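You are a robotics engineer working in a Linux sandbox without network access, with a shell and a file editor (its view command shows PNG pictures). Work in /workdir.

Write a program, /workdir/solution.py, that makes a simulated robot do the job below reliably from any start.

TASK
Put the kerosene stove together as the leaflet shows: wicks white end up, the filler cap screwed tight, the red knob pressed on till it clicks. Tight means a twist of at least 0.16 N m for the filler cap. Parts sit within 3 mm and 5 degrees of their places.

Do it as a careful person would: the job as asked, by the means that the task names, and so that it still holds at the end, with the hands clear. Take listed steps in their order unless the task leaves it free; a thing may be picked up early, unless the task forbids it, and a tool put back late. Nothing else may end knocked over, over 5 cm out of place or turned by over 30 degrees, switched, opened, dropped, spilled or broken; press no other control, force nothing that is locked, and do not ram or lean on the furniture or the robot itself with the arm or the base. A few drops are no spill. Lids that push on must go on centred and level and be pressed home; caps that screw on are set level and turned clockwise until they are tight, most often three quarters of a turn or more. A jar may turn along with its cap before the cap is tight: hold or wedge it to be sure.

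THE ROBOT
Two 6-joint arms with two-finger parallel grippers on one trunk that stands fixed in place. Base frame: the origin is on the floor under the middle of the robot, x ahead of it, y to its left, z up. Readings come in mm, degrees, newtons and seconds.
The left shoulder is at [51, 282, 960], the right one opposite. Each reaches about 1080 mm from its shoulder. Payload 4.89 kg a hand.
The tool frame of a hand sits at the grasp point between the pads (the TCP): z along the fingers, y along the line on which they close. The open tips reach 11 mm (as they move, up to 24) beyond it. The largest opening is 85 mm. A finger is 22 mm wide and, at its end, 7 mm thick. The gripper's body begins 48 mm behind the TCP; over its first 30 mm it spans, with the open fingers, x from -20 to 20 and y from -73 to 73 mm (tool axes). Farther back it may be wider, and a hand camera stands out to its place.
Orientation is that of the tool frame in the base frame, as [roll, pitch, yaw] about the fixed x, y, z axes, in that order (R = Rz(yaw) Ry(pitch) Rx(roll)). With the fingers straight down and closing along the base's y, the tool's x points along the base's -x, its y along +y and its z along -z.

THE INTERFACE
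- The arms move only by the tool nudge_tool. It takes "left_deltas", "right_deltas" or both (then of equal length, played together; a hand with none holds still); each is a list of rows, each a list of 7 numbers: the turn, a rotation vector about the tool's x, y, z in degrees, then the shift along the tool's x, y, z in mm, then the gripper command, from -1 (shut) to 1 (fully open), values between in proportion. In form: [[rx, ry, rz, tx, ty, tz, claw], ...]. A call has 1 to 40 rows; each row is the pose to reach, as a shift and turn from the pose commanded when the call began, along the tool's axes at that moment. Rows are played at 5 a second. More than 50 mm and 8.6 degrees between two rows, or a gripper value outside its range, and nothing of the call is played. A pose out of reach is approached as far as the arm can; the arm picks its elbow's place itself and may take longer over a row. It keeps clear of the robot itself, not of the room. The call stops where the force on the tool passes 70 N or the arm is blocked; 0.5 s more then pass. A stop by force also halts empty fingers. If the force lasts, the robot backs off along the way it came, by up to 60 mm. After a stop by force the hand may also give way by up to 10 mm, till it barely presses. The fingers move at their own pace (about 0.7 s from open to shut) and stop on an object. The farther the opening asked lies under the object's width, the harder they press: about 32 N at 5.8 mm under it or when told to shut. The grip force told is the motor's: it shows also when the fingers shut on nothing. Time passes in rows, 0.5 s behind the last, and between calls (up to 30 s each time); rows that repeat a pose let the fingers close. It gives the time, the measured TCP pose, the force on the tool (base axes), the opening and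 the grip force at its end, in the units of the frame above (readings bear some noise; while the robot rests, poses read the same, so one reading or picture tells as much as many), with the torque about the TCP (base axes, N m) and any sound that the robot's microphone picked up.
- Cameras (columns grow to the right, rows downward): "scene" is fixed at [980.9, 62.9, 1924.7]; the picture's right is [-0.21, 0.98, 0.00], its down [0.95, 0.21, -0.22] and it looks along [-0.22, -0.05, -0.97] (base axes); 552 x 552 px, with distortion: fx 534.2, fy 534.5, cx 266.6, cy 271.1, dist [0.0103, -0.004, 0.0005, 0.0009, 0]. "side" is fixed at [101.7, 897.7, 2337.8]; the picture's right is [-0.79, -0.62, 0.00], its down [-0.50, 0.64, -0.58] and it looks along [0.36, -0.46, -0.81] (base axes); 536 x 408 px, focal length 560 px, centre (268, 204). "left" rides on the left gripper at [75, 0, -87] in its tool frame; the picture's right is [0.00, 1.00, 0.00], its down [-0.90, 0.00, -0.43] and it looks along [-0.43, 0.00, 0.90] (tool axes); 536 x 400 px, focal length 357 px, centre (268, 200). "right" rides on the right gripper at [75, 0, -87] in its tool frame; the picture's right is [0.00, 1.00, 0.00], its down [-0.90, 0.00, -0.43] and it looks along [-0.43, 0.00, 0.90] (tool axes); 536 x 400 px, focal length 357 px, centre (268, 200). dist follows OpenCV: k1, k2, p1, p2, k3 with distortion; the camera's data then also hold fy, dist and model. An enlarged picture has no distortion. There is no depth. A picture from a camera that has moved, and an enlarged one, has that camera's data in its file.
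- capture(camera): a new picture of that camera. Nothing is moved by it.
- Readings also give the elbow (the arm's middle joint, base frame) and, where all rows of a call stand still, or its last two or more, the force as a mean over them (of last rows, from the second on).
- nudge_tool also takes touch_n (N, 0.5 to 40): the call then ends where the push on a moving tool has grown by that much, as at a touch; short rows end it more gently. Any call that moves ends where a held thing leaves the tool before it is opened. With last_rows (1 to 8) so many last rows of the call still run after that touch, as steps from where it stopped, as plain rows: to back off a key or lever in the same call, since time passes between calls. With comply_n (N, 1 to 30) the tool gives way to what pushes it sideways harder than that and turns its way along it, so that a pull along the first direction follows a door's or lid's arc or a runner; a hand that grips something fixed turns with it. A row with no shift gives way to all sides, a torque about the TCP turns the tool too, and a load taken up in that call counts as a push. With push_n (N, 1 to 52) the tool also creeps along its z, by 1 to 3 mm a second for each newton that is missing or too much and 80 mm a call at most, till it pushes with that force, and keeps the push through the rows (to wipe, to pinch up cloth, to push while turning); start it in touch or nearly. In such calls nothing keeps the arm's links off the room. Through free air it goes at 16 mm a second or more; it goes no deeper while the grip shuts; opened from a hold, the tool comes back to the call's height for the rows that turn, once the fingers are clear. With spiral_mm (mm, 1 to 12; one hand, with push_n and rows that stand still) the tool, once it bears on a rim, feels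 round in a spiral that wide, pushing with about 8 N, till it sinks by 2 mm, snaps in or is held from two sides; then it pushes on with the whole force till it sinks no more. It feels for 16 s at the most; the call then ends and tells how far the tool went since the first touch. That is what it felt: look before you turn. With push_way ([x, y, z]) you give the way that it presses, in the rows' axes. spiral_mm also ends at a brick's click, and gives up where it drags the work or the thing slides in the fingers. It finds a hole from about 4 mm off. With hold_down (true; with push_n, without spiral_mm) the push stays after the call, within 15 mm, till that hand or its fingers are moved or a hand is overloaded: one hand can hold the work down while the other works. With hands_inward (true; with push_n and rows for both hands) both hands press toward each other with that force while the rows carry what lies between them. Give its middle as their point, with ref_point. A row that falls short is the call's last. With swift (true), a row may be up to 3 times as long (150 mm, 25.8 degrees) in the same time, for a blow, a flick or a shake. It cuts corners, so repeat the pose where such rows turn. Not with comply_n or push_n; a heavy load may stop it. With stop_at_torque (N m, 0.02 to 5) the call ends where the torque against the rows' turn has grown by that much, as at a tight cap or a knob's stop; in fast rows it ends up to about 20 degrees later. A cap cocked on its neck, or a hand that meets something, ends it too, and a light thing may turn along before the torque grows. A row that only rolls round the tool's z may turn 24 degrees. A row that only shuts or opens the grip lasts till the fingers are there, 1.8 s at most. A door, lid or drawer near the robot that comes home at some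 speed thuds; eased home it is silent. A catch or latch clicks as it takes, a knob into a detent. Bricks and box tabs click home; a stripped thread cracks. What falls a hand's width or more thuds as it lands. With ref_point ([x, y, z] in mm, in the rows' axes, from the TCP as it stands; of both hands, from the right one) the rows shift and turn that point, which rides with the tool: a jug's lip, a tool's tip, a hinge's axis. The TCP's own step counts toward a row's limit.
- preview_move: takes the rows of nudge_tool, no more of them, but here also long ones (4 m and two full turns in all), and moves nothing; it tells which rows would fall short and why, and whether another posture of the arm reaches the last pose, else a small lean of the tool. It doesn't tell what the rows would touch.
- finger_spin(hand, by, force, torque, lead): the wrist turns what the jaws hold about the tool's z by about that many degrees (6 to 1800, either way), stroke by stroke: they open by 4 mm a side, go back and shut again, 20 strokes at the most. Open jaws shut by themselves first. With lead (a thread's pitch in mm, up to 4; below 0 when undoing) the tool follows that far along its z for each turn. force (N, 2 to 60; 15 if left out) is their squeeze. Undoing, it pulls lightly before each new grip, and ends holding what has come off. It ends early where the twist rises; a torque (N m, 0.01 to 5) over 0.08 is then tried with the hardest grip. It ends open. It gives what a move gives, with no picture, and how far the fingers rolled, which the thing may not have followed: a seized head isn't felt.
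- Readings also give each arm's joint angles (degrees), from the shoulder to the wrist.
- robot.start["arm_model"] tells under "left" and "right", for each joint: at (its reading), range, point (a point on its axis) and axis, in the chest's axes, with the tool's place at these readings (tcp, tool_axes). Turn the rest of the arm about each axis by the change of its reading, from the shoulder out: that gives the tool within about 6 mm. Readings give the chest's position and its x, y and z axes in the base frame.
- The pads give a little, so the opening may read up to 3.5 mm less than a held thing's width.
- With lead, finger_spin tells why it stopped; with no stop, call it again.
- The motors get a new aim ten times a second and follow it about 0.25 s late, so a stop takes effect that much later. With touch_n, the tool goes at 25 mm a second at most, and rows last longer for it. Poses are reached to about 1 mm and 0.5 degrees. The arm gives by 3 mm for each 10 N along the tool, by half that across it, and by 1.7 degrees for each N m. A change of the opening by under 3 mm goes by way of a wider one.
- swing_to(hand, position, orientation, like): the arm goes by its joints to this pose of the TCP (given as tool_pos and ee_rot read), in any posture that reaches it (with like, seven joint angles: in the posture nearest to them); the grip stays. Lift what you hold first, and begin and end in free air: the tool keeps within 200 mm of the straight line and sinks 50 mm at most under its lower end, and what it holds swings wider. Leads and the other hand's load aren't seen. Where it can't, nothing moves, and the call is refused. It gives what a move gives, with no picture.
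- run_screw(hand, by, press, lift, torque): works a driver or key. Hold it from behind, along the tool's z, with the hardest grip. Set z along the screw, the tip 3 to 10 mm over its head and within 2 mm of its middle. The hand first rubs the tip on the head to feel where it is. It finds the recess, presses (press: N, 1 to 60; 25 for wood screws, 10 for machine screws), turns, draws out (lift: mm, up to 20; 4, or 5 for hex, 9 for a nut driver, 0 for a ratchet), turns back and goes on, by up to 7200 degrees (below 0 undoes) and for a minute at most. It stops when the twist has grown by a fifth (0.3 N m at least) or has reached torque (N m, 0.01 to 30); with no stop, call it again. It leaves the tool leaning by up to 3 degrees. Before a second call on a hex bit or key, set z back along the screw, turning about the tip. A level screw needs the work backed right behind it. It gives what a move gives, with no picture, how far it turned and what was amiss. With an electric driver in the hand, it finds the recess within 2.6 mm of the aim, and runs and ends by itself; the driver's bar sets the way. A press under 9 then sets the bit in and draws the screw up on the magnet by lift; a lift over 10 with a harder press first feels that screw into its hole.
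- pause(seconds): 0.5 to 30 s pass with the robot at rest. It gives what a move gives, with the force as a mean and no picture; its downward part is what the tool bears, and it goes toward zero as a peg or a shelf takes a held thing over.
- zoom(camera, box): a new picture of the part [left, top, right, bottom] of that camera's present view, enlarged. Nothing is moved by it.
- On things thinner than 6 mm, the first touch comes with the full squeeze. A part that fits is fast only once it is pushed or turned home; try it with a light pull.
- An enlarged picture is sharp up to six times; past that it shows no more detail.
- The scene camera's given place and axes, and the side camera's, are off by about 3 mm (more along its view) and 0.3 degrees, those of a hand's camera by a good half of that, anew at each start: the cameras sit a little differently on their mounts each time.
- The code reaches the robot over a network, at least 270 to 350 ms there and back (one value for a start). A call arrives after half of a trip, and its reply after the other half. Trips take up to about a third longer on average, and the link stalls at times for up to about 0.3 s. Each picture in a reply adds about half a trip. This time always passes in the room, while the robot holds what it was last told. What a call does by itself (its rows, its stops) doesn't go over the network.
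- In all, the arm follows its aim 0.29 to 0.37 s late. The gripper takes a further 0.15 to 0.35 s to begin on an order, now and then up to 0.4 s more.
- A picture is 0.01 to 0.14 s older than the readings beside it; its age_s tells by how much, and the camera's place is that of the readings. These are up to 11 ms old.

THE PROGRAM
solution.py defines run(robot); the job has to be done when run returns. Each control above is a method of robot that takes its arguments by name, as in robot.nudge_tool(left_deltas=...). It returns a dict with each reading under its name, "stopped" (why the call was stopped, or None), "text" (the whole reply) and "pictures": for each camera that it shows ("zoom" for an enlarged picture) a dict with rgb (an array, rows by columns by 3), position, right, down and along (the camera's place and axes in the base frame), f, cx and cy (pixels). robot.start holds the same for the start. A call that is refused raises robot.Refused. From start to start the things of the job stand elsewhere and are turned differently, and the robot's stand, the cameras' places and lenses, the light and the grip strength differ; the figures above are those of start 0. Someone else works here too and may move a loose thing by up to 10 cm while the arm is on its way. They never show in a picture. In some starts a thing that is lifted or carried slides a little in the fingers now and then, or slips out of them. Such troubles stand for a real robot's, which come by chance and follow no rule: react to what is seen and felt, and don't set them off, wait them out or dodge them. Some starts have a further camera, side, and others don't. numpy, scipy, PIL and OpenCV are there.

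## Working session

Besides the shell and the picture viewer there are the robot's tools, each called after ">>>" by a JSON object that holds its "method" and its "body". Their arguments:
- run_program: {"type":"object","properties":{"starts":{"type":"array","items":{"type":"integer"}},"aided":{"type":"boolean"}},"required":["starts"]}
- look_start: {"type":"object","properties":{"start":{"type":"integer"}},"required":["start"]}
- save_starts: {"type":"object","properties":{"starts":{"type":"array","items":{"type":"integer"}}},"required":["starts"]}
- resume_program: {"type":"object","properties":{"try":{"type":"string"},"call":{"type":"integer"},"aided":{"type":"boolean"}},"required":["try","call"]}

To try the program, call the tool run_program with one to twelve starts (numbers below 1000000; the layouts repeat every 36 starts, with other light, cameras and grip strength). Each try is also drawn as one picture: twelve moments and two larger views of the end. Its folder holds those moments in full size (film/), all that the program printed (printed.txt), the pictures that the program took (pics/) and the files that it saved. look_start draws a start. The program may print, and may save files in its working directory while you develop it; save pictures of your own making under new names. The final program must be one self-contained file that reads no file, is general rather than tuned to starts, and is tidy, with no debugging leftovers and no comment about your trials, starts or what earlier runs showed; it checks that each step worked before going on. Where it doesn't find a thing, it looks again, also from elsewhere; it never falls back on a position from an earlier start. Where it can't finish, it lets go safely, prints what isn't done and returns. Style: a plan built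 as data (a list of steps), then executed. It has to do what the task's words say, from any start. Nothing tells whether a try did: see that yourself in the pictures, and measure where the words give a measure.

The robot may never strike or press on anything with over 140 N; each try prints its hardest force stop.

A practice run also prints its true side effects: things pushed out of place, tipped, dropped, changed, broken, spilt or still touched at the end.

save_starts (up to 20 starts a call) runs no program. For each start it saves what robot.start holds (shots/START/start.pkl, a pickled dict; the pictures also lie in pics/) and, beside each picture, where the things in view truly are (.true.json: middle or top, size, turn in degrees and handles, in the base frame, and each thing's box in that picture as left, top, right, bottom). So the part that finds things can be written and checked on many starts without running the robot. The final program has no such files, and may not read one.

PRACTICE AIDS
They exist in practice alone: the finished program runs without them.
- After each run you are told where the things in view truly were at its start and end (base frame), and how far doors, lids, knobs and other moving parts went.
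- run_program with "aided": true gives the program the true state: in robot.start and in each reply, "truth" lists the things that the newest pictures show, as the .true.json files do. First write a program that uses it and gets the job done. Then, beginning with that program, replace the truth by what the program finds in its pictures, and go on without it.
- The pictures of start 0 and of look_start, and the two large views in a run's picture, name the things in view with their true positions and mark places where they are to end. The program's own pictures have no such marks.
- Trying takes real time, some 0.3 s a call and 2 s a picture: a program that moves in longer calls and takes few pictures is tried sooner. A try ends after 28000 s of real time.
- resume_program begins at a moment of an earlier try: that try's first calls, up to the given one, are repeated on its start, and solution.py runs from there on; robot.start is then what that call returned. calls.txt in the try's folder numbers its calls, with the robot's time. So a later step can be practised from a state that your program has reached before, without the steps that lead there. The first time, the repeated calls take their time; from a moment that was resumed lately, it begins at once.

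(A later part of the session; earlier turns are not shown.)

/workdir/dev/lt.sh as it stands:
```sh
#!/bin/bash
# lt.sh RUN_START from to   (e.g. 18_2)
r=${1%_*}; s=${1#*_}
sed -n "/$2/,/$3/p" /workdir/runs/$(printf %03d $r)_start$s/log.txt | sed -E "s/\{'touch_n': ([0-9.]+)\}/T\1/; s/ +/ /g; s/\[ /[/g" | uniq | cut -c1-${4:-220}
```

>>> {"method": "run_program", "body": {"starts": [269,270,271,272,273,274,275,276,277,289,291,292]}}

```text
start 269: the program ran to its end; ended at 1075 s after 475 calls; force stops 0; side effects: none; picture: runs/049_start269/film.png
truly, at the start (base frame, mm): stove tank middle [861.0, 118.0, 794.0], turned -88.0 degrees; wick middle [794.0, -68.0, 766.0], turned -104.0 degrees; wick middle [785.0, -103.0, 766.0], turned -104.0 degrees; wick middle [776.0, -138.0, 766.0], turned -104.0 degrees; wick middle [767.0, -172.0, 766.0], turned -104.0 degrees; wick middle [830.0, -77.0, 766.0], turned -104.0 degrees; wick middle [822.0, -112.0, 766.0], turned -104.0 degrees; wick middle [813.0, -147.0, 766.0], turned -104.0 degrees; wick middle [804.0, -182.0, 766.0], turned -104.0 degrees; inner chimney middle [840.0, -335.0, 777.0], turned 144.0 degrees; outer chimney middle [977.0, -318.0, 787.0], turned -83.0 degrees; heat shield middle [982.0, -140.0, 795.0], turned 94.0 degrees; flame spreader middle [741.0, -332.0, 753.0], turned 3.0 degrees; stove post middle [752.0, 502.0, 818.0], turned -115.0 degrees; stove post middle [733.0, 460.0, 818.0], turned -115.0 degrees; stove post middle [714.0, 418.0, 818.0], turned -115.0 degrees
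truly, at the end (base frame, mm): stove tank middle [742.0, 164.0, 794.0], turned -87.0 degrees; wick middle [707.0, 147.0, 846.0], turned -108.0 degrees; wick middle [728.0, 127.0, 846.0], turned -158.0 degrees; wick middle [758.0, 128.0, 846.0], turned -120.0 degrees; wick middle [778.0, 151.0, 846.0], turned -77.0 degrees; wick middle [778.0, 181.0, 846.0], turned -106.0 degrees; wick middle [755.0, 201.0, 846.0], turned -95.0 degrees; wick middle [725.0, 199.0, 846.0], turned -108.0 degrees; wick middle [706.0, 177.0, 846.0], turned -47.0 degrees; inner chimney middle [742.0, 164.0, 877.0], turned 177.0 degrees; outer chimney middle [742.0, 164.0, 872.0], turned -41.0 degrees; heat shield middle [741.0, 165.0, 870.0], turned 128.0 degrees; flame spreader middle [741.0, 164.0, 920.0], turned 36.0 degrees; stove post middle [667.0, 232.0, 888.0], turned -138.0 degrees; stove post middle [811.0, 239.0, 888.0], turned -138.0 degrees; stove post middle [818.0, 95.0, 888.0], turned -149.0 degrees
The stove is put together. #166
END 638s real #166

start 270: the program ran to its end; ended at 1186 s after 524 calls; force stops 0; side effects: none; picture: runs/049_start270/film.png
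truly, at the start (base frame, mm): stove tank middle [934.0, -67.0, 794.0], turned -86.0 degrees; wick middle [742.0, -251.0, 766.0], turned -98.0 degrees; wick middle [737.0, -287.0, 766.0], turned -98.0 degrees; wick middle [732.0, -322.0, 766.0], turned -98.0 degrees; wick middle [727.0, -358.0, 766.0], turned -98.0 degrees; wick middle [779.0, -256.0, 766.0], turned -98.0 degrees; wick middle [775.0, -292.0, 766.0], turned -98.0 degrees; wick middle [770.0, -327.0, 766.0], turned -98.0 degrees; wick middle [765.0, -363.0, 766.0], turned -98.0 degrees; inner chimney middle [772.0, -530.0, 777.0], turned -22.0 degrees; outer chimney middle [965.0, -478.0, 787.0], turned -17.0 degrees; heat shield middle [993.0, -310.0, 795.0], turned 83.0 degrees; flame spreader middle [734.0, -79.0, 753.0], turned -68.0 degrees; stove post middle [713.0, 348.0, 818.0], turned -89.0 degrees; stove post middle [715.0, 302.0, 818.0], turned -89.0 degrees; stove post middle [716.0, 256.0, 818.0], turned -89.0 degrees
truly, at the end (base frame, mm): stove tank middle [915.0, -18.0, 794.0], turned -43.0 degrees; wick middle [930.0, -53.0, 846.0], turned -73.0 degrees; wick middle [928.0, 19.0, 846.0], turned -136.0 degrees; inner chimney middle [914.0, -18.0, 877.0], turned 15.0 degrees; outer chimney middle [915.0, -19.0, 872.0], turned 20.0 degrees; heat shield middle [915.0, -18.0, 870.0], turned 120.0 degrees; flame spreader middle [913.0, -17.0, 920.0], turned -71.0 degrees; stove post middle [812.0, -21.0, 888.0], turned -113.0 degrees; stove post middle [911.0, 84.0, 888.0], turned -103.0 degrees; stove post middle [1017.0, -15.0, 888.0], turned -93.0 degrees; stove post middle [918.0, -120.0, 888.0], turned -113.0 degrees; pan support middle [915.0, -17.0, 961.0], turned 47.0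 degrees; filler cap middle [841.0, 51.0, 826.0], turned 117.0 degrees; wick knob middle [846.0, -92.0, 831.0], turned 3.0 degrees; post block middle [715.0, 279.0, 755.0], turned -89.0 degrees
put wick 3 in: the right hand was stopped on its way: it fell short of its aim #61
put on wick block [-18.0 19.1 5.0 lean 0.2 yaw 0.0] #62
The stove is put together. #182
END 709s real #182

start 271: the program ran to its end; ended at 1076 s after 464 calls; force stops 0; side effects: none; picture: runs/049_start271/film.png
truly, at the start (base frame, mm): stove tank middle [806.0, 32.0, 794.0], turned -91.0 degrees; wick middle [685.0, -155.0, 766.0], turned -97.0 degrees; wick middle [681.0, -191.0, 766.0], turned -97.0 degrees; wick middle [677.0, -226.0, 766.0], turned -97.0 degrees; wick middle [673.0, -262.0, 766.0], turned -97.0 degrees; wick middle [723.0, -159.0, 766.0], turned -97.0 degrees; wick middle [719.0, -195.0, 766.0], turned -97.0 degrees; wick middle [715.0, -231.0, 766.0], turned -97.0 degrees; wick middle [711.0, -267.0, 766.0], turned -97.0 degrees; inner chimney middle [778.0, -351.0, 777.0], turned 114.0 degrees; outer chimney middle [1064.0, -412.0, 787.0], turned -1.0 degrees; heat shield middle [1084.0, -179.0, 795.0], turned 173.0 degrees; flame spreader middle [903.0, -170.0, 753.0], turned 69.0 degrees; stove post middle [681.0, 364.0, 818.0], turned -92.0 degrees; stove post middle [679.0, 318.0, 818.0], turned -92.0 degrees; stove post middle [678.0, 272.0, 818.0], turned -92.0 degrees
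truly, at the end (base frame, mm): stove tank middle [806.0, 32.0, 794.0], turned -91.0 degrees; wick middle [770.0, 18.0, 846.0], turned -121.0 degrees; wick middle [790.0, -3.0, 846.0], turned -61.0 degrees; wick middle [842.0, 47.0, 846.0], turned -81.0 degrees; wick middle [821.0, 68.0, 846.0], turned -70.0 degrees; inner chimney middle [806.0, 33.0, 877.0], turned 143.0 degrees; outer chimney middle [806.0, 32.0, 872.0], turned 38.0 degrees; heat shield middle [807.0, 32.0, 870.0], turned -137.0 degrees; flame spreader middle [805.0, 34.0, 920.0], turned 77.0 degrees; stove post middle [735.0, 106.0, 888.0], turned -111.0 degrees; stove post middle [879.0, 103.0, 888.0], turned -101.0 degrees; stove post middle [876.0, -41.0, 888.0], turned -111.0 degrees; stove post middle [732.0, -38.0, 888.0], turned -111.0 degrees; pan support middle [807.0, 33.0, 961.0], turned 89.0 degrees; filler cap middle [808.0, 133.0, 826.0], turned -169.0 degrees; wick knob middle [705.0, 34.0, 831.0], turned -123.0 degrees
put on None [915.3 -219.5 740.0 lean 0.0 yaw 0.0] #116
The stove is put together. #160
END 639s real #160

start 272: the program ran to its end; ended at 1106 s after 484 calls; force stops 0; side effects: none; picture: runs/049_start272/film.png
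truly, at the start (base frame, mm): stove tank middle [884.0, -5.0, 794.0], turned -89.0 degrees; wick middle [746.0, -184.0, 766.0], turned -76.0 degrees; wick middle [755.0, -219.0, 766.0], turned -76.0 degrees; wick middle [764.0, -254.0, 766.0], turned -76.0 degrees; wick middle [772.0, -288.0, 766.0], turned -76.0 degrees; wick middle [782.0, -174.0, 766.0], turned -76.0 degrees; wick middle [791.0, -209.0, 766.0], turned -76.0 degrees; wick middle [800.0, -244.0, 766.0], turned -76.0 degrees; inner chimney middle [916.0, -495.0, 777.0], turned 137.0 degrees; outer chimney middle [1072.0, -532.0, 787.0], turned 135.0 degrees; heat shield middle [1082.0, -315.0, 795.0], turned -90.0 degrees; flame spreader middle [911.0, -406.0, 753.0], turned -95.0 degrees; stove post middle [728.0, 306.0, 818.0], turned -82.0 degrees; stove post middle [735.0, 261.0, 818.0], turned -82.0 degrees; stove post middle [742.0, 215.0, 818.0], turned -82.0 degrees; stove post middle [749.0, 170.0, 818.0], turned -82.0 degrees
truly, at the end (base frame, mm): stove tank middle [843.0, -3.0, 794.0], turned -88.0 degrees; wick middle [808.0, -19.0, 846.0], turned -17.0 degrees; wick middle [829.0, -40.0, 846.0], turned -49.0 degrees; wick middle [879.0, -17.0, 846.0], turned -27.0 degrees; wick middle [857.0, 33.0, 846.0], turned -87.0 degrees; wick middle [859.0, -38.0, 846.0], turned -37.0 degrees; wick middle [878.0, 13.0, 846.0], turned 13.0 degrees; wick middle [827.0, 32.0, 846.0], turned -27.0 degrees; inner chimney middle [844.0, -4.0, 877.0], turned 168.0 degrees; outer chimney middle [843.0, -2.0, 872.0], turned 167.0 degrees; heat shield middle [843.0, -3.0, 870.0], turned -59.0 degrees; flame spreader middle [843.0, -3.0, 920.0], turned -37.0 degrees; stove post middle [769.0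, 66.0, 888.0], turned -97.0 degrees; stove post middle [913.0, 71.0, 888.0], turned -98.0 degrees; stove post middle [918.0, -73.0, 888.0], turned -98.0 degrees; stove post middle [774.0, -78.0, 888.0], turned -104.0 degrees
set the flame spreader on: the flame spreader slipped out of the fingers #106
The stove is put together. #176
END 640s real #176

start 273: the program ran to its end; ended at 1899 s after 656 calls; force stops 0; side effects: none; picture: runs/049_start273/film.png
truly, at the start (base frame, mm): stove tank middle [864.0, 44.0, 794.0], turned -100.0 degrees; wick middle [690.0, -225.0, 766.0], turned -99.0 degrees; wick middle [685.0, -260.0, 766.0], turned -99.0 degrees; wick middle [679.0, -296.0, 766.0], turned -99.0 degrees; wick middle [673.0, -331.0, 766.0], turned -99.0 degrees; wick middle [728.0, -231.0, 766.0], turned -99.0 degrees; wick middle [722.0, -266.0, 766.0], turned -99.0 degrees; wick middle [716.0, -302.0, 766.0], turned -99.0 degrees; wick middle [711.0, -337.0, 766.0], turned -99.0 degrees; inner chimney middle [899.0, -478.0, 777.0], turned 71.0 degrees; outer chimney middle [1075.0, -448.0, 787.0], turned -124.0 degrees; heat shield middle [879.0, -262.0, 795.0], turned -122.0 degrees; flame spreader middle [646.0, -113.0, 753.0], turned -71.0 degrees; stove post middle [670.0, 427.0, 818.0], turned -94.0 degrees; stove post middle [667.0, 381.0, 818.0], turned -94.0 degrees; stove post middle [663.0, 335.0, 818.0], turned -94.0 degrees
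truly, at the end (base frame, mm): stove tank middle [833.0, -9.0, 794.0], turned -99.0 degrees; inner chimney middle [833.0, -8.0, 877.0], turned 102.0 degrees; outer chimney middle [833.0, -9.0, 872.0], turned -91.0 degrees; heat shield middle [833.0, -10.0, 870.0], turned -139.0 degrees; flame spreader middle [833.0, -7.0, 920.0], turned -69.0 degrees; stove post middle [670.0, 427.0, 818.0], turned -94.0 degrees; stove post middle [667.0, 381.0, 818.0], turned -94.0 degrees; stove post middle [861.0, 255.0, 746.0], turned 73.0 degrees; stove post middle [751.0, -69.0, 888.0], turned -119.0 degrees; pan support middle [872.0, 381.0, 751.0], turned 163.0 degrees; filler cap middle [849.0, 91.0, 826.0], turned 99.0 degrees; wick knob middle [734.0, 7.0, 831.0], turned -72.0 degrees; post block middle [665.0, 358.0, 755.0], turned -94.0 degrees; wick block middle [701.0, -281.0, 748.0], turned -99.0 degrees
put wick 5 in: the flame spreader seems to have been moved #71
set the heat shield on: the heat shield slipped out of the fingers #133
put post 2 in: the post slipped out of the fingers #155
put post 2 in: the post is not found #303
Not done: put post 2 in; put post 3 in; put post 4 in; lay the pan support on; take the hands away #303
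END 1471s real #303

start 274: the program ran to its end; ended at 586 s after 268 calls; force stops 0; side effects: none; picture: runs/049_start274/film.png
truly, at the start (base frame, mm): stove tank middle [832.0, 98.0, 794.0], turned -91.0 degrees; wick middle [699.0, -124.0, 766.0], turned -105.0 degrees; wick middle [690.0, -159.0, 766.0], turned -105.0 degrees; wick middle [681.0, -194.0, 766.0], turned -105.0 degrees; wick middle [671.0, -229.0, 766.0], turned -105.0 degrees; wick middle [736.0, -134.0, 766.0], turned -105.0 degrees; wick middle [727.0, -169.0, 766.0], turned -105.0 degrees; wick middle [717.0, -204.0, 766.0], turned -105.0 degrees; wick middle [708.0, -239.0, 766.0], turned -105.0 degrees; inner chimney middle [932.0, -425.0, 777.0], turned -12.0 degrees; outer chimney middle [1058.0, -342.0, 787.0], turned 119.0 degrees; heat shield middle [873.0, -147.0, 795.0], turned -105.0 degrees; flame spreader middle [753.0, -354.0, 753.0], turned -161.0 degrees; stove post middle [667.0, 495.0, 818.0], turned -92.0 degrees; stove post middle [665.0, 449.0, 818.0], turned -92.0 degrees; stove post middle [664.0, 403.0, 818.0], turned -92.0 degrees
truly, at the end (base frame, mm): stove tank middle [777.0, 66.0, 794.0], turned -90.0 degrees; wick middle [742.0, -26.0, 819.0], turned -22.0 degrees; wick middle [680.0, -194.0, 766.0], turned -105.0 degrees; wick middle [671.0, -228.0, 766.0], turned -105.0 degrees; wick middle [735.0, -134.0, 766.0], turned -105.0 degrees; wick middle [726.0, -168.0, 766.0], turned -105.0 degrees; wick middle [717.0, -203.0, 766.0], turned -105.0 degrees; wick middle [708.0, -238.0, 766.0], turned -105.0 degrees; inner chimney middle [932.0, -425.0, 777.0], turned -12.0 degrees; outer chimney middle [1058.0, -342.0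, 787.0], turned 119.0 degrees; heat shield middle [873.0, -147.0, 795.0], turned -105.0 degrees; flame spreader middle [753.0, -354.0, 753.0], turned -161.0 degrees; stove post middle [667.0, 495.0, 818.0], turned -92.0 degrees; stove post middle [665.0, 449.0, 818.0], turned -92.0 degrees; stove post middle [664.0, 403.0, 818.0], turned -92.0 degrees; stove post middle [662.0, 357.0, 818.0], turned -92.0 degrees
put wick 1 in: the wick slipped out of the fingers #40
found wick on wick block [ 698 -124  765] lean 1 to 46  #52
put wick 2 in: the wick slipped out of the fingers #61
found wick on tank [769  23 825] lean 33 to 138  #76
put wick 2 in: there is no way to grip the wick #76
put wick 2 in: there is no way to grip the wick #85
put wick 2 in: there is no way to grip the wick #94
put wick 2 in: there is no way to grip the wick #103
put wick 2 in: there is no way to grip the wick #112
put wick 2 in: there is no way to grip the wick #121
put wick 2 in: there is no way to grip the wick #130
put wick 2 in: there is no way to grip the wick #139
put wick 2 in: there is no way to grip the wick #148
put wick 2 in: there is no way to grip the wick #157
put wick 2 in: there is no way to grip the wick #166
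Not done: put wick 2 in; put wick 3 in; put wick 4 in; put wick 5 in; put wick 6 in; put wick 7 in; put wick 8 in; set the inner c #166
END 554s real #166

start 275: the program ran to its end; ended at 1074 s after 491 calls; force stops 0; side effects: none; picture: runs/049_start275/film.png
truly, at the start (base frame, mm): stove tank middle [885.0, 71.0, 794.0], turned -3.0 degrees; wick middle [736.0, -160.0, 766.0], turned -71.0 degrees; wick middle [748.0, -194.0, 766.0], turned -71.0 degrees; wick middle [759.0, -228.0, 766.0], turned -71.0 degrees; wick middle [771.0, -262.0, 766.0], turned -71.0 degrees; wick middle [772.0, -148.0, 766.0], turned -71.0 degrees; wick middle [784.0, -182.0, 766.0], turned -71.0 degrees; wick middle [795.0, -216.0, 766.0], turned -71.0 degrees; wick middle [807.0, -250.0, 766.0], turned -71.0 degrees; inner chimney middle [903.0, -494.0, 777.0], turned -164.0 degrees; outer chimney middle [1031.0, -382.0, 787.0], turned 41.0 degrees; heat shield middle [926.0, -181.0, 795.0], turned -93.0 degrees; flame spreader middle [899.0, -355.0, 753.0], turned -101.0 degrees; stove post middle [753.0, 512.0, 818.0], turned -90.0 degrees; stove post middle [753.0, 466.0, 818.0], turned -90.0 degrees; stove post middle [753.0, 420.0, 818.0], turned -90.0 degrees
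truly, at the end (base frame, mm): stove tank middle [795.0, 36.0, 794.0], turned -2.0 degrees; wick middle [830.0, 19.0, 846.0], turned -32.0 degrees; wick middle [810.0, 71.0, 846.0], turned -71.0 degrees; wick middle [831.0, 50.0, 846.0], turned 9.0 degrees; wick middle [781.0, 72.0, 846.0], turned -6.0 degrees; wick middle [759.0, 22.0, 846.0], turned 19.0 degrees; wick middle [778.0, 0.0, 846.0], turned -92.0 degrees; inner chimney middle [794.0, 37.0, 877.0], turned -136.0 degrees; outer chimney middle [796.0, 36.0, 872.0], turned 70.0 degrees; heat shield middle [794.0, 36.0, 870.0], turned -75.0 degrees; flame spreader middle [794.0, 37.0, 920.0], turned -83.0 degrees; stove post middle [720.0, -34.0, 888.0], turned -131.0 degrees; stove post middle [725.0, 110.0, 888.0], turned -112.0 degrees; stove post middle [869.0, 106.0, 888.0], turned -111.0 degrees; stove post middle [865.0, -38.0, 888.0], turned -122.0 degrees; pan support middle [796.0, 36.0, 961.0], turned 178.0 degrees
press the red knob on: the red knob is not where it was expected #27
The stove is put together. #176
END 657s real #176

start 276: the program ran to its end; ended at 1171 s after 505 calls; force stops 0; side effects: none; picture: runs/049_start276/film.png
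truly, at the start (base frame, mm): stove tank middle [859.0, -102.0, 794.0], turned -88.0 degrees; wick middle [659.0, -277.0, 766.0], turned -89.0 degrees; wick middle [660.0, -313.0, 766.0], turned -89.0 degrees; wick middle [661.0, -349.0, 766.0], turned -89.0 degrees; wick middle [662.0, -385.0, 766.0], turned -89.0 degrees; wick middle [697.0, -276.0, 766.0], turned -89.0 degrees; wick middle [698.0, -312.0, 766.0], turned -89.0 degrees; wick middle [699.0, -348.0, 766.0], turned -89.0 degrees; wick middle [700.0, -384.0, 766.0], turned -89.0 degrees; inner chimney middle [714.0, -507.0, 777.0], turned 86.0 degrees; outer chimney middle [863.0, -581.0, 787.0], turned -167.0 degrees; heat shield middle [988.0, -384.0, 795.0], turned -98.0 degrees; flame spreader middle [807.0, -396.0, 753.0], turned -18.0 degrees; stove post middle [662.0, 297.0, 818.0], turned -87.0 degrees; stove post middle [665.0, 251.0, 818.0], turned -87.0 degrees; stove post middle [667.0, 205.0, 818.0], turned -87.0 degrees
truly, at the end (base frame, mm): stove tank middle [783.0, -111.0, 794.0], turned -88.0 degrees; wick middle [747.0, -127.0, 846.0], turned -78.0 degrees; wick middle [769.0, -147.0, 846.0], turned -57.0 degrees; wick middle [818.0, -95.0, 846.0], turned -29.0 degrees; wick middle [796.0, -75.0, 846.0], turned -97.0 degrees; wick middle [767.0, -75.0, 846.0], turned -29.0 degrees; wick middle [746.0, -97.0, 846.0], turned -15.0 degrees; inner chimney middle [783.0, -112.0, 877.0], turned 114.0 degrees; outer chimney middle [783.0, -112.0, 872.0], turned -126.0 degrees; heat shield middle [783.0, -112.0, 870.0], turned -85.0 degrees; flame spreader middle [783.0, -113.0, 920.0], turned 0.0 degrees; stove post middle [708.0, -41.0, 888.0], turned -118.0 degrees; stove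 post middle [853.0, -37.0, 888.0], turned -97.0 degrees; stove post middle [857.0, -182.0, 888.0], turned -108.0 degrees; stove post middle [713.0, -185.0, 888.0], turned -118.0 degrees; pan support middle [783.0, -112.0, 961.0], turned 92.0 degrees
bring the tank within reach: the tank is not where it was expected #15
screw the filler cap on: the filler cap slipped out of the fingers #50
found filler cap on tank [780 -10 826] lean 2 to 175  #65
The stove is put together. #191
END 705s real #191

start 277: the program ran to its end; ended at 1076 s after 477 calls; force stops 0; side effects: none; picture: runs/049_start277/film.png
truly, at the start (base frame, mm): stove tank middle [843.0, 29.0, 794.0], turned -85.0 degrees; wick middle [696.0, -186.0, 766.0], turned -84.0 degrees; wick middle [700.0, -222.0, 766.0], turned -84.0 degrees; wick middle [704.0, -257.0, 766.0], turned -84.0 degrees; wick middle [707.0, -293.0, 766.0], turned -84.0 degrees; wick middle [734.0, -182.0, 766.0], turned -84.0 degrees; wick middle [738.0, -218.0, 766.0], turned -84.0 degrees; wick middle [741.0, -254.0, 766.0], turned -84.0 degrees; wick middle [745.0, -289.0, 766.0], turned -84.0 degrees; inner chimney middle [710.0, -438.0, 777.0], turned 122.0 degrees; outer chimney middle [930.0, -415.0, 787.0], turned -108.0 degrees; heat shield middle [1095.0, -232.0, 795.0], turned -102.0 degrees; flame spreader middle [944.0, -198.0, 753.0], turned 133.0 degrees; stove post middle [674.0, 415.0, 818.0], turned -92.0 degrees; stove post middle [672.0, 369.0, 818.0], turned -92.0 degrees; stove post middle [671.0, 323.0, 818.0], turned -92.0 degrees
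truly, at the end (base frame, mm): stove tank middle [816.0, 9.0, 794.0], turned -85.0 degrees; wick middle [781.0, -9.0, 846.0], turned -115.0 degrees; wick middle [804.0, -28.0, 846.0], turned -95.0 degrees; wick middle [851.0, 27.0, 846.0], turned -14.0 degrees; wick middle [853.0, -3.0, 846.0], turned -25.0 degrees; wick middle [827.0, 46.0, 846.0], turned -65.0 degrees; inner chimney middle [815.0, 8.0, 877.0], turned 157.0 degrees; outer chimney middle [816.0, 10.0, 872.0], turned -84.0 degrees; heat shield middle [816.0, 9.0, 870.0], turned -117.0 degrees; flame spreader middle [815.0, 9.0, 920.0], turned 148.0 degrees; stove post middle [738.0, 75.0, 888.0], turned -115.0 degrees; stove post middle [882.0, 87.0, 888.0], turned -115.0 degrees; stove post middle [894.0, -57.0, 888.0], turned -127.0 degrees; stove post middle [750.0, -69.0, 888.0], turned -115.0 degrees; pan support middle [816.0, 9.0, 961.0], turned 94.0 degrees; filler cap middle [808.0, 109.0, 826.0], turned -144.0 degrees
put on None [928.0 -271.8 740.0 lean 0.0 yaw 0.0] #120
The stove is put together. #168
END 644s real #168

start 289: the program ran to its end; ended at 1073 s after 472 calls; force stops 0; side effects: none; picture: runs/049_start289/film.png
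truly, at the start (base frame, mm): stove tank middle [900.0, -50.0, 794.0], turned -90.0 degrees; wick middle [784.0, -250.0, 766.0], turned -92.0 degrees; wick middle [783.0, -286.0, 766.0], turned -92.0 degrees; wick middle [782.0, -322.0, 766.0], turned -92.0 degrees; wick middle [780.0, -358.0, 766.0], turned -92.0 degrees; wick middle [822.0, -251.0, 766.0], turned -92.0 degrees; wick middle [821.0, -287.0, 766.0], turned -92.0 degrees; wick middle [820.0, -323.0, 766.0], turned -92.0 degrees; wick middle [818.0, -359.0, 766.0], turned -92.0 degrees; inner chimney middle [962.0, -462.0, 777.0], turned 164.0 degrees; outer chimney middle [1075.0, -463.0, 787.0], turned -171.0 degrees; heat shield middle [958.0, -278.0, 795.0], turned 3.0 degrees; flame spreader middle [751.0, -566.0, 753.0], turned 49.0 degrees; stove post middle [726.0, 308.0, 818.0], turned -93.0 degrees; stove post middle [724.0, 262.0, 818.0], turned -93.0 degrees; stove post middle [722.0, 216.0, 818.0], turned -93.0 degrees
truly, at the end (base frame, mm): stove tank middle [802.0, -31.0, 794.0], turned -74.0 degrees; wick middle [772.0, -55.0, 846.0], turned -124.0 degrees; wick middle [798.0, -70.0, 846.0], turned -84.0 degrees; wick middle [833.0, -7.0, 846.0], turned -14.0 degrees; wick middle [806.0, 9.0, 846.0], turned -94.0 degrees; inner chimney middle [803.0, -30.0, 877.0], turned -170.0 degrees; outer chimney middle [801.0, -30.0, 872.0], turned -136.0 degrees; heat shield middle [803.0, -31.0, 870.0], turned 29.0 degrees; flame spreader middle [802.0, -30.0, 920.0], turned 105.0 degrees; stove post middle [713.0, 18.0, 888.0], turned -114.0 degrees; stove post middle [851.0, 59.0, 888.0], turned -104.0 degrees; stove post middle [891.0, -80.0, 888.0], turned -114.0 degrees; stove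 post middle [753.0, -120.0, 888.0], turned -113.0 degrees; pan support middle [803.0, -30.0, 961.0], turned -74.0 degrees; filler cap middle [774.0, 66.0, 826.0], turned -175.0 degrees; wick knob middle [705.0, -59.0, 831.0], turned -158.0 degrees
The stove is put together. #167
END 643s real #167

start 291: the program ran to its end; ended at 1092 s after 460 calls; force stops 0; side effects: none; picture: runs/049_start291/film.png
truly, at the start (base frame, mm): stove tank middle [865.0, -25.0, 794.0], turned 113.0 degrees; wick middle [688.0, -288.0, 766.0], turned -92.0 degrees; wick middle [686.0, -324.0, 766.0], turned -92.0 degrees; wick middle [685.0, -360.0, 766.0], turned -92.0 degrees; wick middle [684.0, -396.0, 766.0], turned -92.0 degrees; wick middle [726.0, -289.0, 766.0], turned -92.0 degrees; wick middle [724.0, -325.0, 766.0], turned -92.0 degrees; wick middle [723.0, -361.0, 766.0], turned -92.0 degrees; wick middle [722.0, -397.0, 766.0], turned -92.0 degrees; inner chimney middle [816.0, -592.0, 777.0], turned 171.0 degrees; outer chimney middle [937.0, -519.0, 787.0], turned 56.0 degrees; heat shield middle [962.0, -333.0, 795.0], turned -18.0 degrees; flame spreader middle [807.0, -312.0, 753.0], turned -85.0 degrees; stove post middle [699.0, 358.0, 818.0], turned -98.0 degrees; stove post middle [692.0, 313.0, 818.0], turned -98.0 degrees; stove post middle [686.0, 267.0, 818.0], turned -98.0 degrees
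truly, at the end (base frame, mm): stove tank middle [813.0, -11.0, 794.0], turned 113.0 degrees; wick middle [839.0, 17.0, 846.0], turned -12.0 degrees; wick middle [812.0, 29.0, 846.0], turned -36.0 degrees; wick middle [784.0, 17.0, 846.0], turned -13.0 degrees; wick middle [773.0, -12.0, 846.0], turned -33.0 degrees; wick middle [786.0, -38.0, 846.0], turned -126.0 degrees; wick middle [814.0, -50.0, 846.0], turned -75.0 degrees; wick middle [841.0, -38.0, 846.0], turned -24.0 degrees; wick middle [852.0, -10.0, 846.0], turned -3.0 degrees; inner chimney middle [813.0, -10.0, 877.0], turned -136.0 degrees; outer chimney middle [812.0, -10.0, 872.0], turned 88.0 degrees; heat shield middle [812.0, -11.0, 870.0], turned 5.0 degrees; flame spreader middle [812.0, -9.0, 920.0], turned -62.0 degrees; stove post middle [908.0, -48.0, 888.0], turned -125.0 degrees; stove post middle [775.0, -106.0, 888.0], turned -127.0 degrees; stove post middle [718.0, 27.0, 888.0], turned -118.0 degrees
The stove is put together. #160
END 654s real #160

start 292: the program ran to its end; ended at 990 s after 434 calls; force stops 0; side effects: none; picture: runs/049_start292/film.png
truly, at the start (base frame, mm): stove tank middle [840.0, 18.0, 794.0], turned -62.0 degrees; wick middle [665.0, -204.0, 766.0], turned -84.0 degrees; wick middle [668.0, -240.0, 766.0], turned -84.0 degrees; wick middle [672.0, -276.0, 766.0], turned -84.0 degrees; wick middle [676.0, -312.0, 766.0], turned -84.0 degrees; wick middle [702.0, -200.0, 766.0], turned -84.0 degrees; wick middle [706.0, -236.0, 766.0], turned -84.0 degrees; wick middle [710.0, -272.0, 766.0], turned -84.0 degrees; wick middle [714.0, -308.0, 766.0], turned -84.0 degrees; inner chimney middle [739.0, -402.0, 777.0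], turned -102.0 degrees; outer chimney middle [982.0, -447.0, 787.0], turned -111.0 degrees; heat shield middle [964.0, -269.0, 795.0], turned -78.0 degrees; flame spreader middle [803.0, -308.0, 753.0], turned -109.0 degrees; stove post middle [672.0, 372.0, 818.0], turned -95.0 degrees; stove post middle [668.0, 327.0, 818.0], turned -95.0 degrees; stove post middle [664.0, 281.0, 818.0], turned -95.0 degrees
truly, at the end (base frame, mm): stove tank middle [840.0, 18.0, 794.0], turned -62.0 degrees; wick middle [815.0, -12.0, 846.0], turned -72.0 degrees; wick middle [844.0, -21.0, 846.0], turned -73.0 degrees; wick middle [865.0, 48.0, 846.0], turned -87.0 degrees; wick middle [879.0, 21.0, 846.0], turned -2.0 degrees; wick middle [836.0, 56.0, 846.0], turned -32.0 degrees; inner chimney middle [840.0, 18.0, 877.0], turned -74.0 degrees; outer chimney middle [841.0, 17.0, 872.0], turned -84.0 degrees; heat shield middle [839.0, 18.0, 870.0], turned -60.0 degrees; flame spreader middle [840.0, 19.0, 920.0], turned -91.0 degrees; stove post middle [743.0, 48.0, 888.0], turned -122.0 degrees; stove post middle [870.0, 116.0, 888.0], turned -112.0 degrees; stove post middle [938.0, -12.0, 888.0], turned -112.0 degrees; stove post middle [810.0, -80.0, 888.0], turned -112.0 degrees; pan support middle [840.0, 18.0, 961.0], turned -62.0 degrees; filler cap middle [793.0, 107.0, 826.0], turned 16.0 degrees
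The stove is put together. #158
END 606s real #158
```

```bash
cd /workdir && dev/lt.sh 49_273 "put post 2 in: the post slipped" "not found" 170 | grep -v "^ *[0-9]*[lr] t" | cut -c1-150 | head -150; cat dev/hook.py
```

```text
put post 2 in: the post slipped out of the fingers
 see tank [156] 0.90/228 [833.2 -9.4 740.0 lean 0.0 yaw 171.1]
 see pan support [157] 0.93/220 [871.1 380.2 740.0 lean 0.0 yaw 72.8]
 see wick block [158] 1.00/64 [701.6 -281.2 740.0 lean 0.0 yaw 80.9]
 see post block [159] 1.00/59 [664.8 356.6 740.0 lean 0.0 yaw 86.2]
 see post [160, 161, 162] 0.12/150 [662.5 333.8 745.0 lean 3.2 yaw 86.0]
 see post [160, 161, 162] 0.32/144 [668.0 333.0 740.5 lean 8.6 yaw 87.4]
 see post [160, 161, 162] 0.34/126 [670.2 332.9 726.0 lean 8.5 yaw 87.4]
 see post [160, 161, 162] 0.34/150 [646.9 337.3 884.0 lean 171.5 yaw -92.6]
 see post [160, 161, 162] 0.39/126 [649.6 336.8 865.0 lean 171.4 yaw -92.6]
 see post [160, 161, 162] 0.32/144 [668.0 333.0 740.5 lean 8.6 yaw 87.4]
 see ends [160, 161, 162] 0.20/30 [668.0 333.0 740.5 lean 8.6 yaw 87.4]
 see post [160, 161, 162] 0.39/126 [649.6 336.8 865.0 lean 171.4 yaw -92.6]
 see ends [160, 161, 162] 0.04/24 [649.6 336.8 865.0 lean 171.4 yaw -92.6]
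 see post [160, 161, 162] 0.21/144 [667.8 333.1 739.6 lean 8.7 yaw 87.4]
 see ends [160, 161, 162] 0.20/30 [667.8 333.1 739.6 lean 8.7 yaw 87.4]
 see post [160, 161, 162] 0.35/150 [646.4 337.8 883.9 lean 171.3 yaw -92.6]
 see ends [160, 161, 162] 0.00/24 [646.4 337.8 883.9 lean 171.3 yaw -92.6]
 see post [160, 161, 162] 0.32/144 [668.0 333.0 740.5 lean 8.6 yaw 87.4]
 see post [160, 161, 162] 0.32/140 [668.3 333.0 737.8 lean 8.5 yaw 85.0]
 see post [160, 161, 162] 0.34/126 [670.1 332.7 725.4 lean 8.4 yaw 85.0]
 see post [160, 161, 162] 0.39/84 [655.5 335.7 825.3 lean 171.5 yaw -95.1]
 see post [160, 161, 162] 0.40/84 [655.9 335.6 823.3 lean 171.6 yaw -95.1]
 see post [160, 161, 162] 0.32/140 [668.3 333.0 737.8 lean 8.5 yaw 85.0]
 see ends [160, 161, 162] 0.17/30 [668.3 333.0 737.8 lean 8.5 yaw 85.0]
 see post [160, 161, 162] 0.39/84 [655.5 335.7 825.3 lean 171.5 yaw -95.1]
 see ends [160, 161, 162] 0.33/24 [655.5 335.7 825.3 lean 171.5 yaw -95.1]
 see post [160, 161, 162] 0.21/141 [667.4 333.4 738.6 lean 8.4 yaw 85.0]
 see ends [160, 161, 162] 0.20/30 [667.4 333.4 738.6 lean 8.4 yaw 85.0]
 see post [160, 161, 162] 0.34/146 [646.6 337.8 883.1 lean 171.6 yaw -95.0]
 see ends [160, 161, 162] 0.00/24 [646.6 337.8 883.1 lean 171.6 yaw -95.0]
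 see post [160, 161, 162] 0.32/144 [668.0 333.0 740.5 lean 8.6 yaw 87.4]
 see post [160, 161, 162] 0.39/84 [655.5 335.7 825.3 lean 171.5 yaw -95.1]
 see post [160, 161, 162] 0.32/140 [668.3 333.0 737.8 lean 8.5 yaw 85.0]
 see post [160, 161, 162] 0.34/126 [670.1 332.7 725.4 lean 8.4 yaw 85.0]
 see post [160, 161, 162] 0.39/84 [655.5 335.7 825.3 lean 171.5 yaw -95.1]
 see post [160, 161, 162] 0.40/84 [655.9 335.6 823.3 lean 171.6 yaw -95.1]
 see post [160, 161, 162] 0.32/140 [668.3 333.0 737.8 lean 8.5 yaw 85.0]
 see ends [160, 161, 162] 0.17/30 [668.3 333.0 737.8 lean 8.5 yaw 85.0]
 see post [160, 161, 162] 0.39/84 [655.5 335.7 825.3 lean 171.5 yaw -95.1]
 see ends [160, 161, 162] 0.33/24 [655.5 335.7 825.3 lean 171.5 yaw -95.1]
 see post [160, 161, 162] 0.21/141 [667.4 333.4 738.6 lean 8.4 yaw 85.0]
 see ends [160, 161, 162] 0.20/30 [667.4 333.4 738.6 lean 8.4 yaw 85.0]
 see post [160, 161, 162] 0.34/146 [646.6 337.8 883.1 lean 171.6 yaw -95.0]
 see ends [160, 161, 162] 0.00/24 [646.6 337.8 883.1 lean 171.6 yaw -95.0]
 see post [160, 161, 162] 0.32/144 [668.0 333.0 740.5 lean 8.6 yaw 87.4]
 see post [160, 161, 162] 0.39/84 [655.5 335.7 825.3 lean 171.5 yaw -95.1]
 see post [160, 161, 162] 0.32/140 [668.3 333.0 737.8 lean 8.5 yaw 85.0]
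 see post [160, 161, 162] 0.34/126 [670.1 332.7 725.4 lean 8.4 yaw 85.0]
 see post [160, 161, 162] 0.39/84 [655.5 335.7 825.3 lean 171.5 yaw -95.1]
 see post [160, 161, 162] 0.40/84 [655.9 335.6 823.3 lean 171.6 yaw -95.1]
 see post [160, 161, 162] 0.32/140 [668.3 333.0 737.8 lean 8.5 yaw 85.0]
 see ends [160, 161, 162] 0.17/30 [668.3 333.0 737.8 lean 8.5 yaw 85.0]
 see post [160, 161, 162] 0.39/84 [655.5 335.7 825.3 lean 171.5 yaw -95.1]
 see ends [160, 161, 162] 0.33/24 [655.5 335.7 825.3 lean 171.5 yaw -95.1]
 see post [160, 161, 162] 0.21/141 [667.4 333.4 738.6 lean 8.4 yaw 85.0]
 see ends [160, 161, 162] 0.20/30 [667.4 333.4 738.6 lean 8.4 yaw 85.0]
 see post [160, 161, 162] 0.34/146 [646.6 337.8 883.1 lean 171.6 yaw -95.0]
 see ends [160, 161, 162] 0.00/24 [646.6 337.8 883.1 lean 171.6 yaw -95.0]
 see post [160, 161, 162] 0.32/144 [668.0 333.0 740.5 lean 8.6 yaw 87.4]
 see post [160, 161, 162] 0.39/84 [655.5 335.7 825.3 lean 171.5 yaw -95.1]
 see post [160, 161, 162] 0.32/140 [668.3 333.0 737.8 lean 8.5 yaw 85.0]
 see post [160, 161, 162] 0.34/126 [670.1 332.7 725.4 lean 8.4 yaw 85.0]
 see post [160, 161, 162] 0.39/84 [655.5 335.7 825.3 lean 171.5 yaw -95.1]
 see post [160, 161, 162] 0.40/84 [655.9 335.6 823.3 lean 171.6 yaw -95.1]
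 see post [160, 161, 162] 0.32/140 [668.3 333.0 737.8 lean 8.5 yaw 85.0]
 see ends [160, 161, 162] 0.17/30 [668.3 333.0 737.8 lean 8.5 yaw 85.0]
 see post [160, 161, 162] 0.39/84 [655.5 335.7 825.3 lean 171.5 yaw -95.1]
 see ends [160, 161, 162] 0.33/24 [655.5 335.7 825.3 lean 171.5 yaw -95.1]
 see post [160, 161, 162] 0.21/141 [667.4 333.4 738.6 lean 8.4 yaw 85.0]
 see ends [160, 161, 162] 0.20/30 [667.4 333.4 738.6 lean 8.4 yaw 85.0]
 see post [160, 161, 162] 0.34/146 [646.6 337.8 883.1 lean 171.6 yaw -95.0]
 see ends [160, 161, 162] 0.00/24 [646.6 337.8 883.1 lean 171.6 yaw -95.0]
 see post [160, 161, 162] 0.32/144 [668.0 333.0 740.5 lean 8.6 yaw 87.4]
 see ends [160, 161, 162] 0.20/30 [668.0 333.0 740.5 lean 8.6 yaw 87.4]
 see post [160, 161, 162] 0.39/84 [655.5 335.7 825.3 lean 171.5 yaw -95.1]
 see ends [160, 161, 162] 0.33/24 [655.5 335.7 825.3 lean 171.5 yaw -95.1]
 see post [160, 161, 162] 0.39/84 [655.5 335.7 825.3 lean 171.5 yaw -95.1]
 see ends [160, 161, 162] 0.33/24 [655.5 335.7 825.3 lean 171.5 yaw -95.1]
 see post [160, 161, 162] 0.39/84 [655.5 335.7 825.3 lean 171.5 yaw -95.1]
 see ends [160, 161, 162] 0.33/24 [655.5 335.7 825.3 lean 171.5 yaw -95.1]
 see post [160, 161, 162] 0.39/84 [655.5 335.7 825.3 lean 171.5 yaw -95.1]
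 see ends [160, 161, 162] 0.33/24 [655.5 335.7 825.3 lean 171.5 yaw -95.1]
 see post [160, 161, 162] 0.32/144 [668.0 333.0 740.5 lean 8.6 yaw 87.4]
 LEAD 163 [785. 120.] 0.73 [694.7 34.1 821.0 lean 90.0 yaw 89.3]
 LEAD 164 [785. 0.] 0.69 [850.5 98.4 821.0 lean 90.0 yaw -57.6]
 LEAD 165 [905. 120.] 0.64 [953.6 63.6 746.0 lean 90.0 yaw -92.4]
 LEAD 166 [905. 0.] 0.83 [847.0 48.0 815.0 lean 0.0 yaw 1.5]
 LEAD 167 [665. 120.] 0.71 [676.0 18.8 821.0 lean 90.0 yaw -12.1]
 LEAD 168 [665. 0.] 0.63 [772.2 107.8 821.0 lean 90.0 yaw -56.1]
 LEAD 169 [785. 240.] 1.12 [775.3 264.6 821.0 lean 90.0 yaw 125.9]
 LEAD 170 [785. -120.] 0.84 [744.0 -82.0 815.0 lean 0.0 yaw -0.8]
 LEAD 171 [905. 240.] 1.14 [790.0 272.7 746.0 lean 90.0 yaw -30.7]
 see post [172, 173, 174] 0.38/174 [791.5 274.7 746.0 lean 90.0 yaw -88.5]
 see post [172, 173, 174] 0.35/174 [791.5 271.9 746.0 lean 90.0 yaw -131.7]
 see post [172, 173, 174] 0.36/174 [790.2 269.0 746.0 lean 90.0 yaw -77.5]
 see post [172, 173, 174] 0.29/174 [788.5 266.1 746.0 lean 90.0 yaw -40.1]
 see post [172, 173, 174] 0.37/174 [784.8 260.3 746.0 lean 90.0 yaw 41.8]
 see post [172, 173, 174] 0.27/174 [786.3 257.6 746.0 lean 90.0 yaw -145.1]
 see post [172, 173, 174] 0.27/174 [785.6 257.0 746.0 lean 90.0 yaw -40.9]
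 see post [172, 173, 174] 0.29/174 [785.5 253.9 746.0 lean 90.0 yaw -2.7]
 see post [172, 173, 174] 0.27/174 [784.9 250.7 746.0 lean 90.0 yaw 3.9]
 see post [172, 173, 174] 0.40/174 [791.5 275.9 746.0 lean 90.0 yaw -87.0]
 see post [172, 173, 174] 0.44/174 [792.0 274.8 746.0 lean 90.0 yaw -131.7]
 see post [172, 173, 174] 0.43/174 [791.1 271.9 746.0 lean 90.0 yaw -77.5]
 see post [172, 173, 174] 0.40/174 [789.9 268.9 746.0 lean 90.0 yaw -40.1]
 see post [172, 173, 174] 0.35/174 [788.4 264.7 746.0 lean 90.0 yaw 41.3]
 see post [172, 173, 174] 0.29/174 [787.4 262.9 746.0 lean 90.0 yaw -147.1]
 see post [172, 173, 174] 0.33/174 [786.8 258.6 746.0 lean 90.0 yaw -39.9]
 see post [172, 173, 174] 0.30/174 [786.2 256.1 746.0 lean 90.0 yaw -2.2]
 see post [172, 173, 174] 0.33/174 [785.8 253.1 746.0 lean 90.0 yaw 3.9]
 see post [172, 173, 174] 0.47/172 [792.6 278.2 746.0 lean 90.0 yaw -86.5]
 see post [172, 173, 174] 0.51/174 [791.8 274.8 746.0 lean 90.0 yaw -129.7]
 see post [172, 173, 174] 0.50/173 [791.5 274.7 746.0 lean 90.0 yaw -77.5]
 see post [172, 173, 174] 0.51/174 [790.3 271.8 746.0 lean 90.0 yaw -40.1]
 see post [172, 173, 174] 0.42/174 [789.3 267.6 746.0 lean 90.0 yaw 41.3]
 see post [172, 173, 174] 0.50/174 [788.8 265.3 746.0 lean 90.0 yaw -147.1]
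 see post [172, 173, 174] 0.45/174 [788.0 262.7 746.0 lean 90.0 yaw -40.9]
 see post [172, 173, 174] 0.37/174 [787.0 258.3 746.0 lean 90.0 yaw -1.7]
 see post [172, 173, 174] 0.39/174 [786.6 255.2 746.0 lean 90.0 yaw 4.9]
 see post [172, 173, 174] 0.50/172 [793.1 280.1 746.0 lean 90.0 yaw -86.5]
 see post [172, 173, 174] 0.55/172 [792.2 278.2 746.0 lean 90.0 yaw -129.7]
 see post [172, 173, 174] 0.56/172 [791.4 275.3 746.0 lean 90.0 yaw -75.5]
 see post [172, 173, 174] 0.55/172 [791.2 274.7 746.0 lean 90.0 yaw -40.1]
 see post [172, 173, 174] 0.61/173 [790.6 271.7 746.0 lean 90.0 yaw 40.3]
 see post [172, 173, 174] 0.51/173 [789.5 268.0 746.0 lean 90.0 yaw -146.6]
 see post [172, 173, 174] 0.47/174 [786.4 263.7 746.0 lean 90.0 yaw -39.4]
 see post [172, 173, 174] 0.48/174 [786.6 261.8 746.0 lean 90.0 yaw -2.2]
 see post [172, 173, 174] 0.45/174 [787.1 258.3 746.0 lean 90.0 yaw 3.9]
 see post [172, 173, 174] 0.53/172 [793.5 281.4 746.0 lean 90.0 yaw -86.5]
 see post [172, 173, 174] 0.60/171 [793.1 280.0 746.0 lean 90.0 yaw -129.7]
 see post [172, 173, 174] 0.58/172 [792.4 277.1 746.0 lean 90.0 yaw -75.5]
 see post [172, 173, 174] 0.66/172 [790.7 274.1 746.0 lean 90.0 yaw -38.1]
 see post [172, 173, 174] 0.68/172 [790.6 272.3 746.0 lean 90.0 yaw 41.3]
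 see post [172, 173, 174] 0.58/172 [790.6 271.5 746.0 lean 90.0 yaw -147.1]
 see post [172, 173, 174] 0.55/173 [789.3 267.9 746.0 lean 90.0 yaw -40.9]
 see post [172, 173, 174] 0.53/173 [789.1 265.3 746.0 lean 90.0 yaw -2.7]
 see post [172, 173, 174] 0.51/173 [786.5 262.2 746.0 lean 90.0 yaw 3.9]
 see post [172, 173, 174] 0.46/167 [793.9 283.8 746.0 lean 90.0 yaw -86.5]
 see post [172, 173, 174] 0.57/170 [793.0 280.9 746.0 lean 90.0 yaw -129.7]
 see post [172, 173, 174] 0.59/172 [792.3 278.0 746.0 lean 90.0 yaw -75.5]
 see post [172, 173, 174] 0.63/172 [791.2 275.0 746.0 lean 90.0 yaw -38.1]
 see post [172, 173, 174] 0.53/171 [790.7 274.5 746.0 lean 90.0 yaw 42.3]
 see post [172, 173, 174] 0.56/170 [790.5 274.3 746.0 lean 90.0 yaw -147.1]
 see post [172, 173, 174] 0.51/172 [790.2 271.3 746.0 lean 90.0 yaw -40.9]
 see post [172, 173, 174] 0.49/172 [789.5 267.2 746.0 lean 90.0 yaw -2.7]
 see post [172, 173, 174] 0.50/173 [789.5 262.5 746.0 lean 90.0 yaw 3.9]
 see post [172, 173, 174] 0.44/157 [796.8 286.6 746.0 lean 90.0 yaw -86.5]
 see post [172, 173, 174] 0.48/166 [794.9 283.8 746.0 lean 90.0 yaw -129.7]
 see post [172, 173, 174] 0.52/168 [792.7 280.8 746.0 lean 90.0 yaw -75.5]


# ===== practice logging (not part of the final program) =====
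import pickle, time, traceback, re
np.set_printoptions(suppress=True, precision=1, linewidth=200)
TXT = open('log.txt', 'w'); _print = print
def print(*a):
    _print(*a, file=TXT, flush=True)
    if not str(a[0]).startswith((' ', '==')) and not CTX.get('quiet'): _print(*[str(x)[:130] for x in a], f'#{len(LOG)}')
LOG = []; T0 = time.time(); CTX = {'step': '', 'calls': 0}
def _f(p): return f'[{p.p[0]:.1f} {p.p[1]:.1f} {p.p[2]:.1f} lean {p.lean:.1f} yaw {p.yaw:.1f}]'
def _extra(rep):
    extra = [l[:260] for l in rep['text'].split('\n') if l and not l.startswith(('left_', 'right_', 'time_s', 'chest', 'left joints', 'right joints'))]
    return re.sub(r'stopped in row (\d+) .{0,14} the force on the tool changed by as much as was asked[^|]*', r'TOUCH@\1', ' | '.join(extra))
class Spy:
    def __init__(self, robot): self.r = robot; self.start = robot.start; self.Refused = robot.Refused
    def __getattr__(self, name):
        def call(**k):
            rep = getattr(self.r, name)(**k); CTX['calls'] += 1; CTX['truth'] = rep.get('truth')
            if name in ('nudge_tool', 'finger_spin'):
                h = k.get('hand') or ('left' if 'left_deltas' in k else 'right'); rows = k.get(h + '_deltas', [])
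                g = {x: y for x, y in k.items() if not x.endswith('deltas') and x not in ('push_way', 'hand')}
                print(f"   {CTX['calls']}{h[0]} t{rep['time_s']:.0f} n{len(rows)} {np.array(rep[h + '_tool_pos'])} F{np.array(rep[h + '_force'])} g{rep[h + '_finger_gap']}/{rep[h + '_grip_force']:.0f} {g or ''} {_extra(rep)}")
            return rep
        return call
_vinit = View.__init__
def vinit(self, picture, arm=None):
    _vinit(self, picture, arm); self.id = len(LOG)
    ok, jpg = cv2.imencode('.png', self.rgb)
    LOG.append(dict(truth=CTX.get('truth'), step=CTX['step'], png=jpg, pic={k: v for k, v in picture.items() if k != 'rgb'}, arm=arm and arm.name, fits=[], cam=(self.camera.p, self.camera.R),
                    things=[(t.kind.name, t.pose.p, t.pose.R) for t in (CTX['job'].things if 'job' in CTX else []) if t.known], tool=arm and (arm.pose.p, arm.pose.R, arm.opening)))
View.__init__ = vinit
_support = Match.support
def support(self, pose):
    s = _support(self, pose); n = 0
    for v in self.views:
        pix = np.vstack([np.zeros((0, 2))] + [t[2] for t in Match(self.kind, [v], self.others).traces(pose)]).astype('f4'); n += len(pix)
        LOG[v.id]['fits'].append(dict(kind=self.kind.name, p=pose.p, R=pose.R, s=s, views=[w.id for w in self.views], hidden=np.packbits(v.hidden), cam=(v.camera.p, v.camera.R), pix=pix))
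    line = f'   see {self.kind.name} {[v.id for v in self.views]} {s:.2f}/{n} {_f(pose)}'
    if line != CTX.get('last'): print(line)
    CTX['last'] = line
    return s
Match.support = support
_guesses = Survey.guesses
def guesses(self, kind, others):
    r = _guesses(self, kind, others); print(f'   survey {kind.name}', [p.p[:2].astype(int).tolist() for p in r]); return r
Survey.guesses = guesses
def wrapm(name, after):
    f = getattr(Job, name)
    def g(self, *a, **k):
        r = f(self, *a, **k); after(self, r, *a, **k); return r
    setattr(Job, name, g)
wrapm('calibrate', lambda j, r, arm: print('  CAL', arm.name, arm.bias, arm.mount_error.p, rotation_vector(arm.mount_error.R).round(2).tolist(), _f(j.tank.pose), 'scene', j.scene_error))
wrapm('grasp', lambda j, r, t, *a, **k: print('  GRASP', t.kind.name, r.name, f'head {heading_of(r.pose):.0f} tilt {180-r.pose.lean:.0f} gap {r.opening} hold', t.place.p))
wrapm('sits', lambda j, r, arm, t: print('  SITS', t.kind.name, r, t.pose.p - j.seat_pose(t.seat).p, f'lean {t.pose.lean:.1f}'))
wrapm('lead', lambda j, r, t, look, tile: print('  LEAD', len(LOG) - 1, tile[:2], f'{r[0]:.2f}', r[1] and _f(r[1])))
def _truth(t):
    c = [x for x in CTX.get('truth') or [] if t.kind.name in x['name']]
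    if not c: return ''
    x = min(c, key=lambda x: np.linalg.norm(x['centre'] - t.middle)); return f"err {t.middle - x['centre']} tilt {x['tilt']}"
wrapm('seek', lambda j, r, t: print('found', t.kind.name, 'on', t.on and t.on.kind.name, t.middle.astype(int), f'lean {t.pose.lean:.0f} to {bearing(t.pose.R[:, 2]):.0f}', _truth(t)))
wrapm('put', lambda j, r, arm, on, place: print('put on', on and on.kind.name, _f(place)))
_measure = Job.measure
def measure(self, thing, views, *a, **k):
    arm = thing.held; b = thing.place
    r = _measure(self, thing, views, *a, **k)
    if arm:
        pv = b.inverse()([0, 0, 15]); d = thing.place(pv) - b(pv); w = rotation_vector(thing.place.R @ b.R.T)
        print('  HELD', thing.kind.name, r, 'slid', d, 'turn', w, 'BIG' * int(np.abs(d).max() > 2.5 or np.abs(w[:2]).max() > 4))
    return r
Job.measure = measure
def _dump():
    for k in range(max(CTX.get('dumped', 0) - 50, 0) // 50 * 50, len(LOG), 50): pickle.dump(LOG[k:k + 50], open(f'log{k // 50:03d}.pkl', 'wb'))
    CTX['dumped'] = len(LOG)
_attempt = Job.attempt
def attempt(self, step):
    CTX['step'] = step.title; CTX['job'] = self
    if CTX.get('dump'): _dump()
    print(f'== {step.title} ({time.time() - T0:.0f}s real, call {CTX["calls"]})')
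    return _attempt(self, step)
Job.attempt = attempt
_run = run
def run(robot):
    try:
        _run(Spy(robot))
    except Exception:
        _print(traceback.format_exc()[-1200:])
    _dump()
    print(f'END {time.time() - T0:.0f}s real')
```

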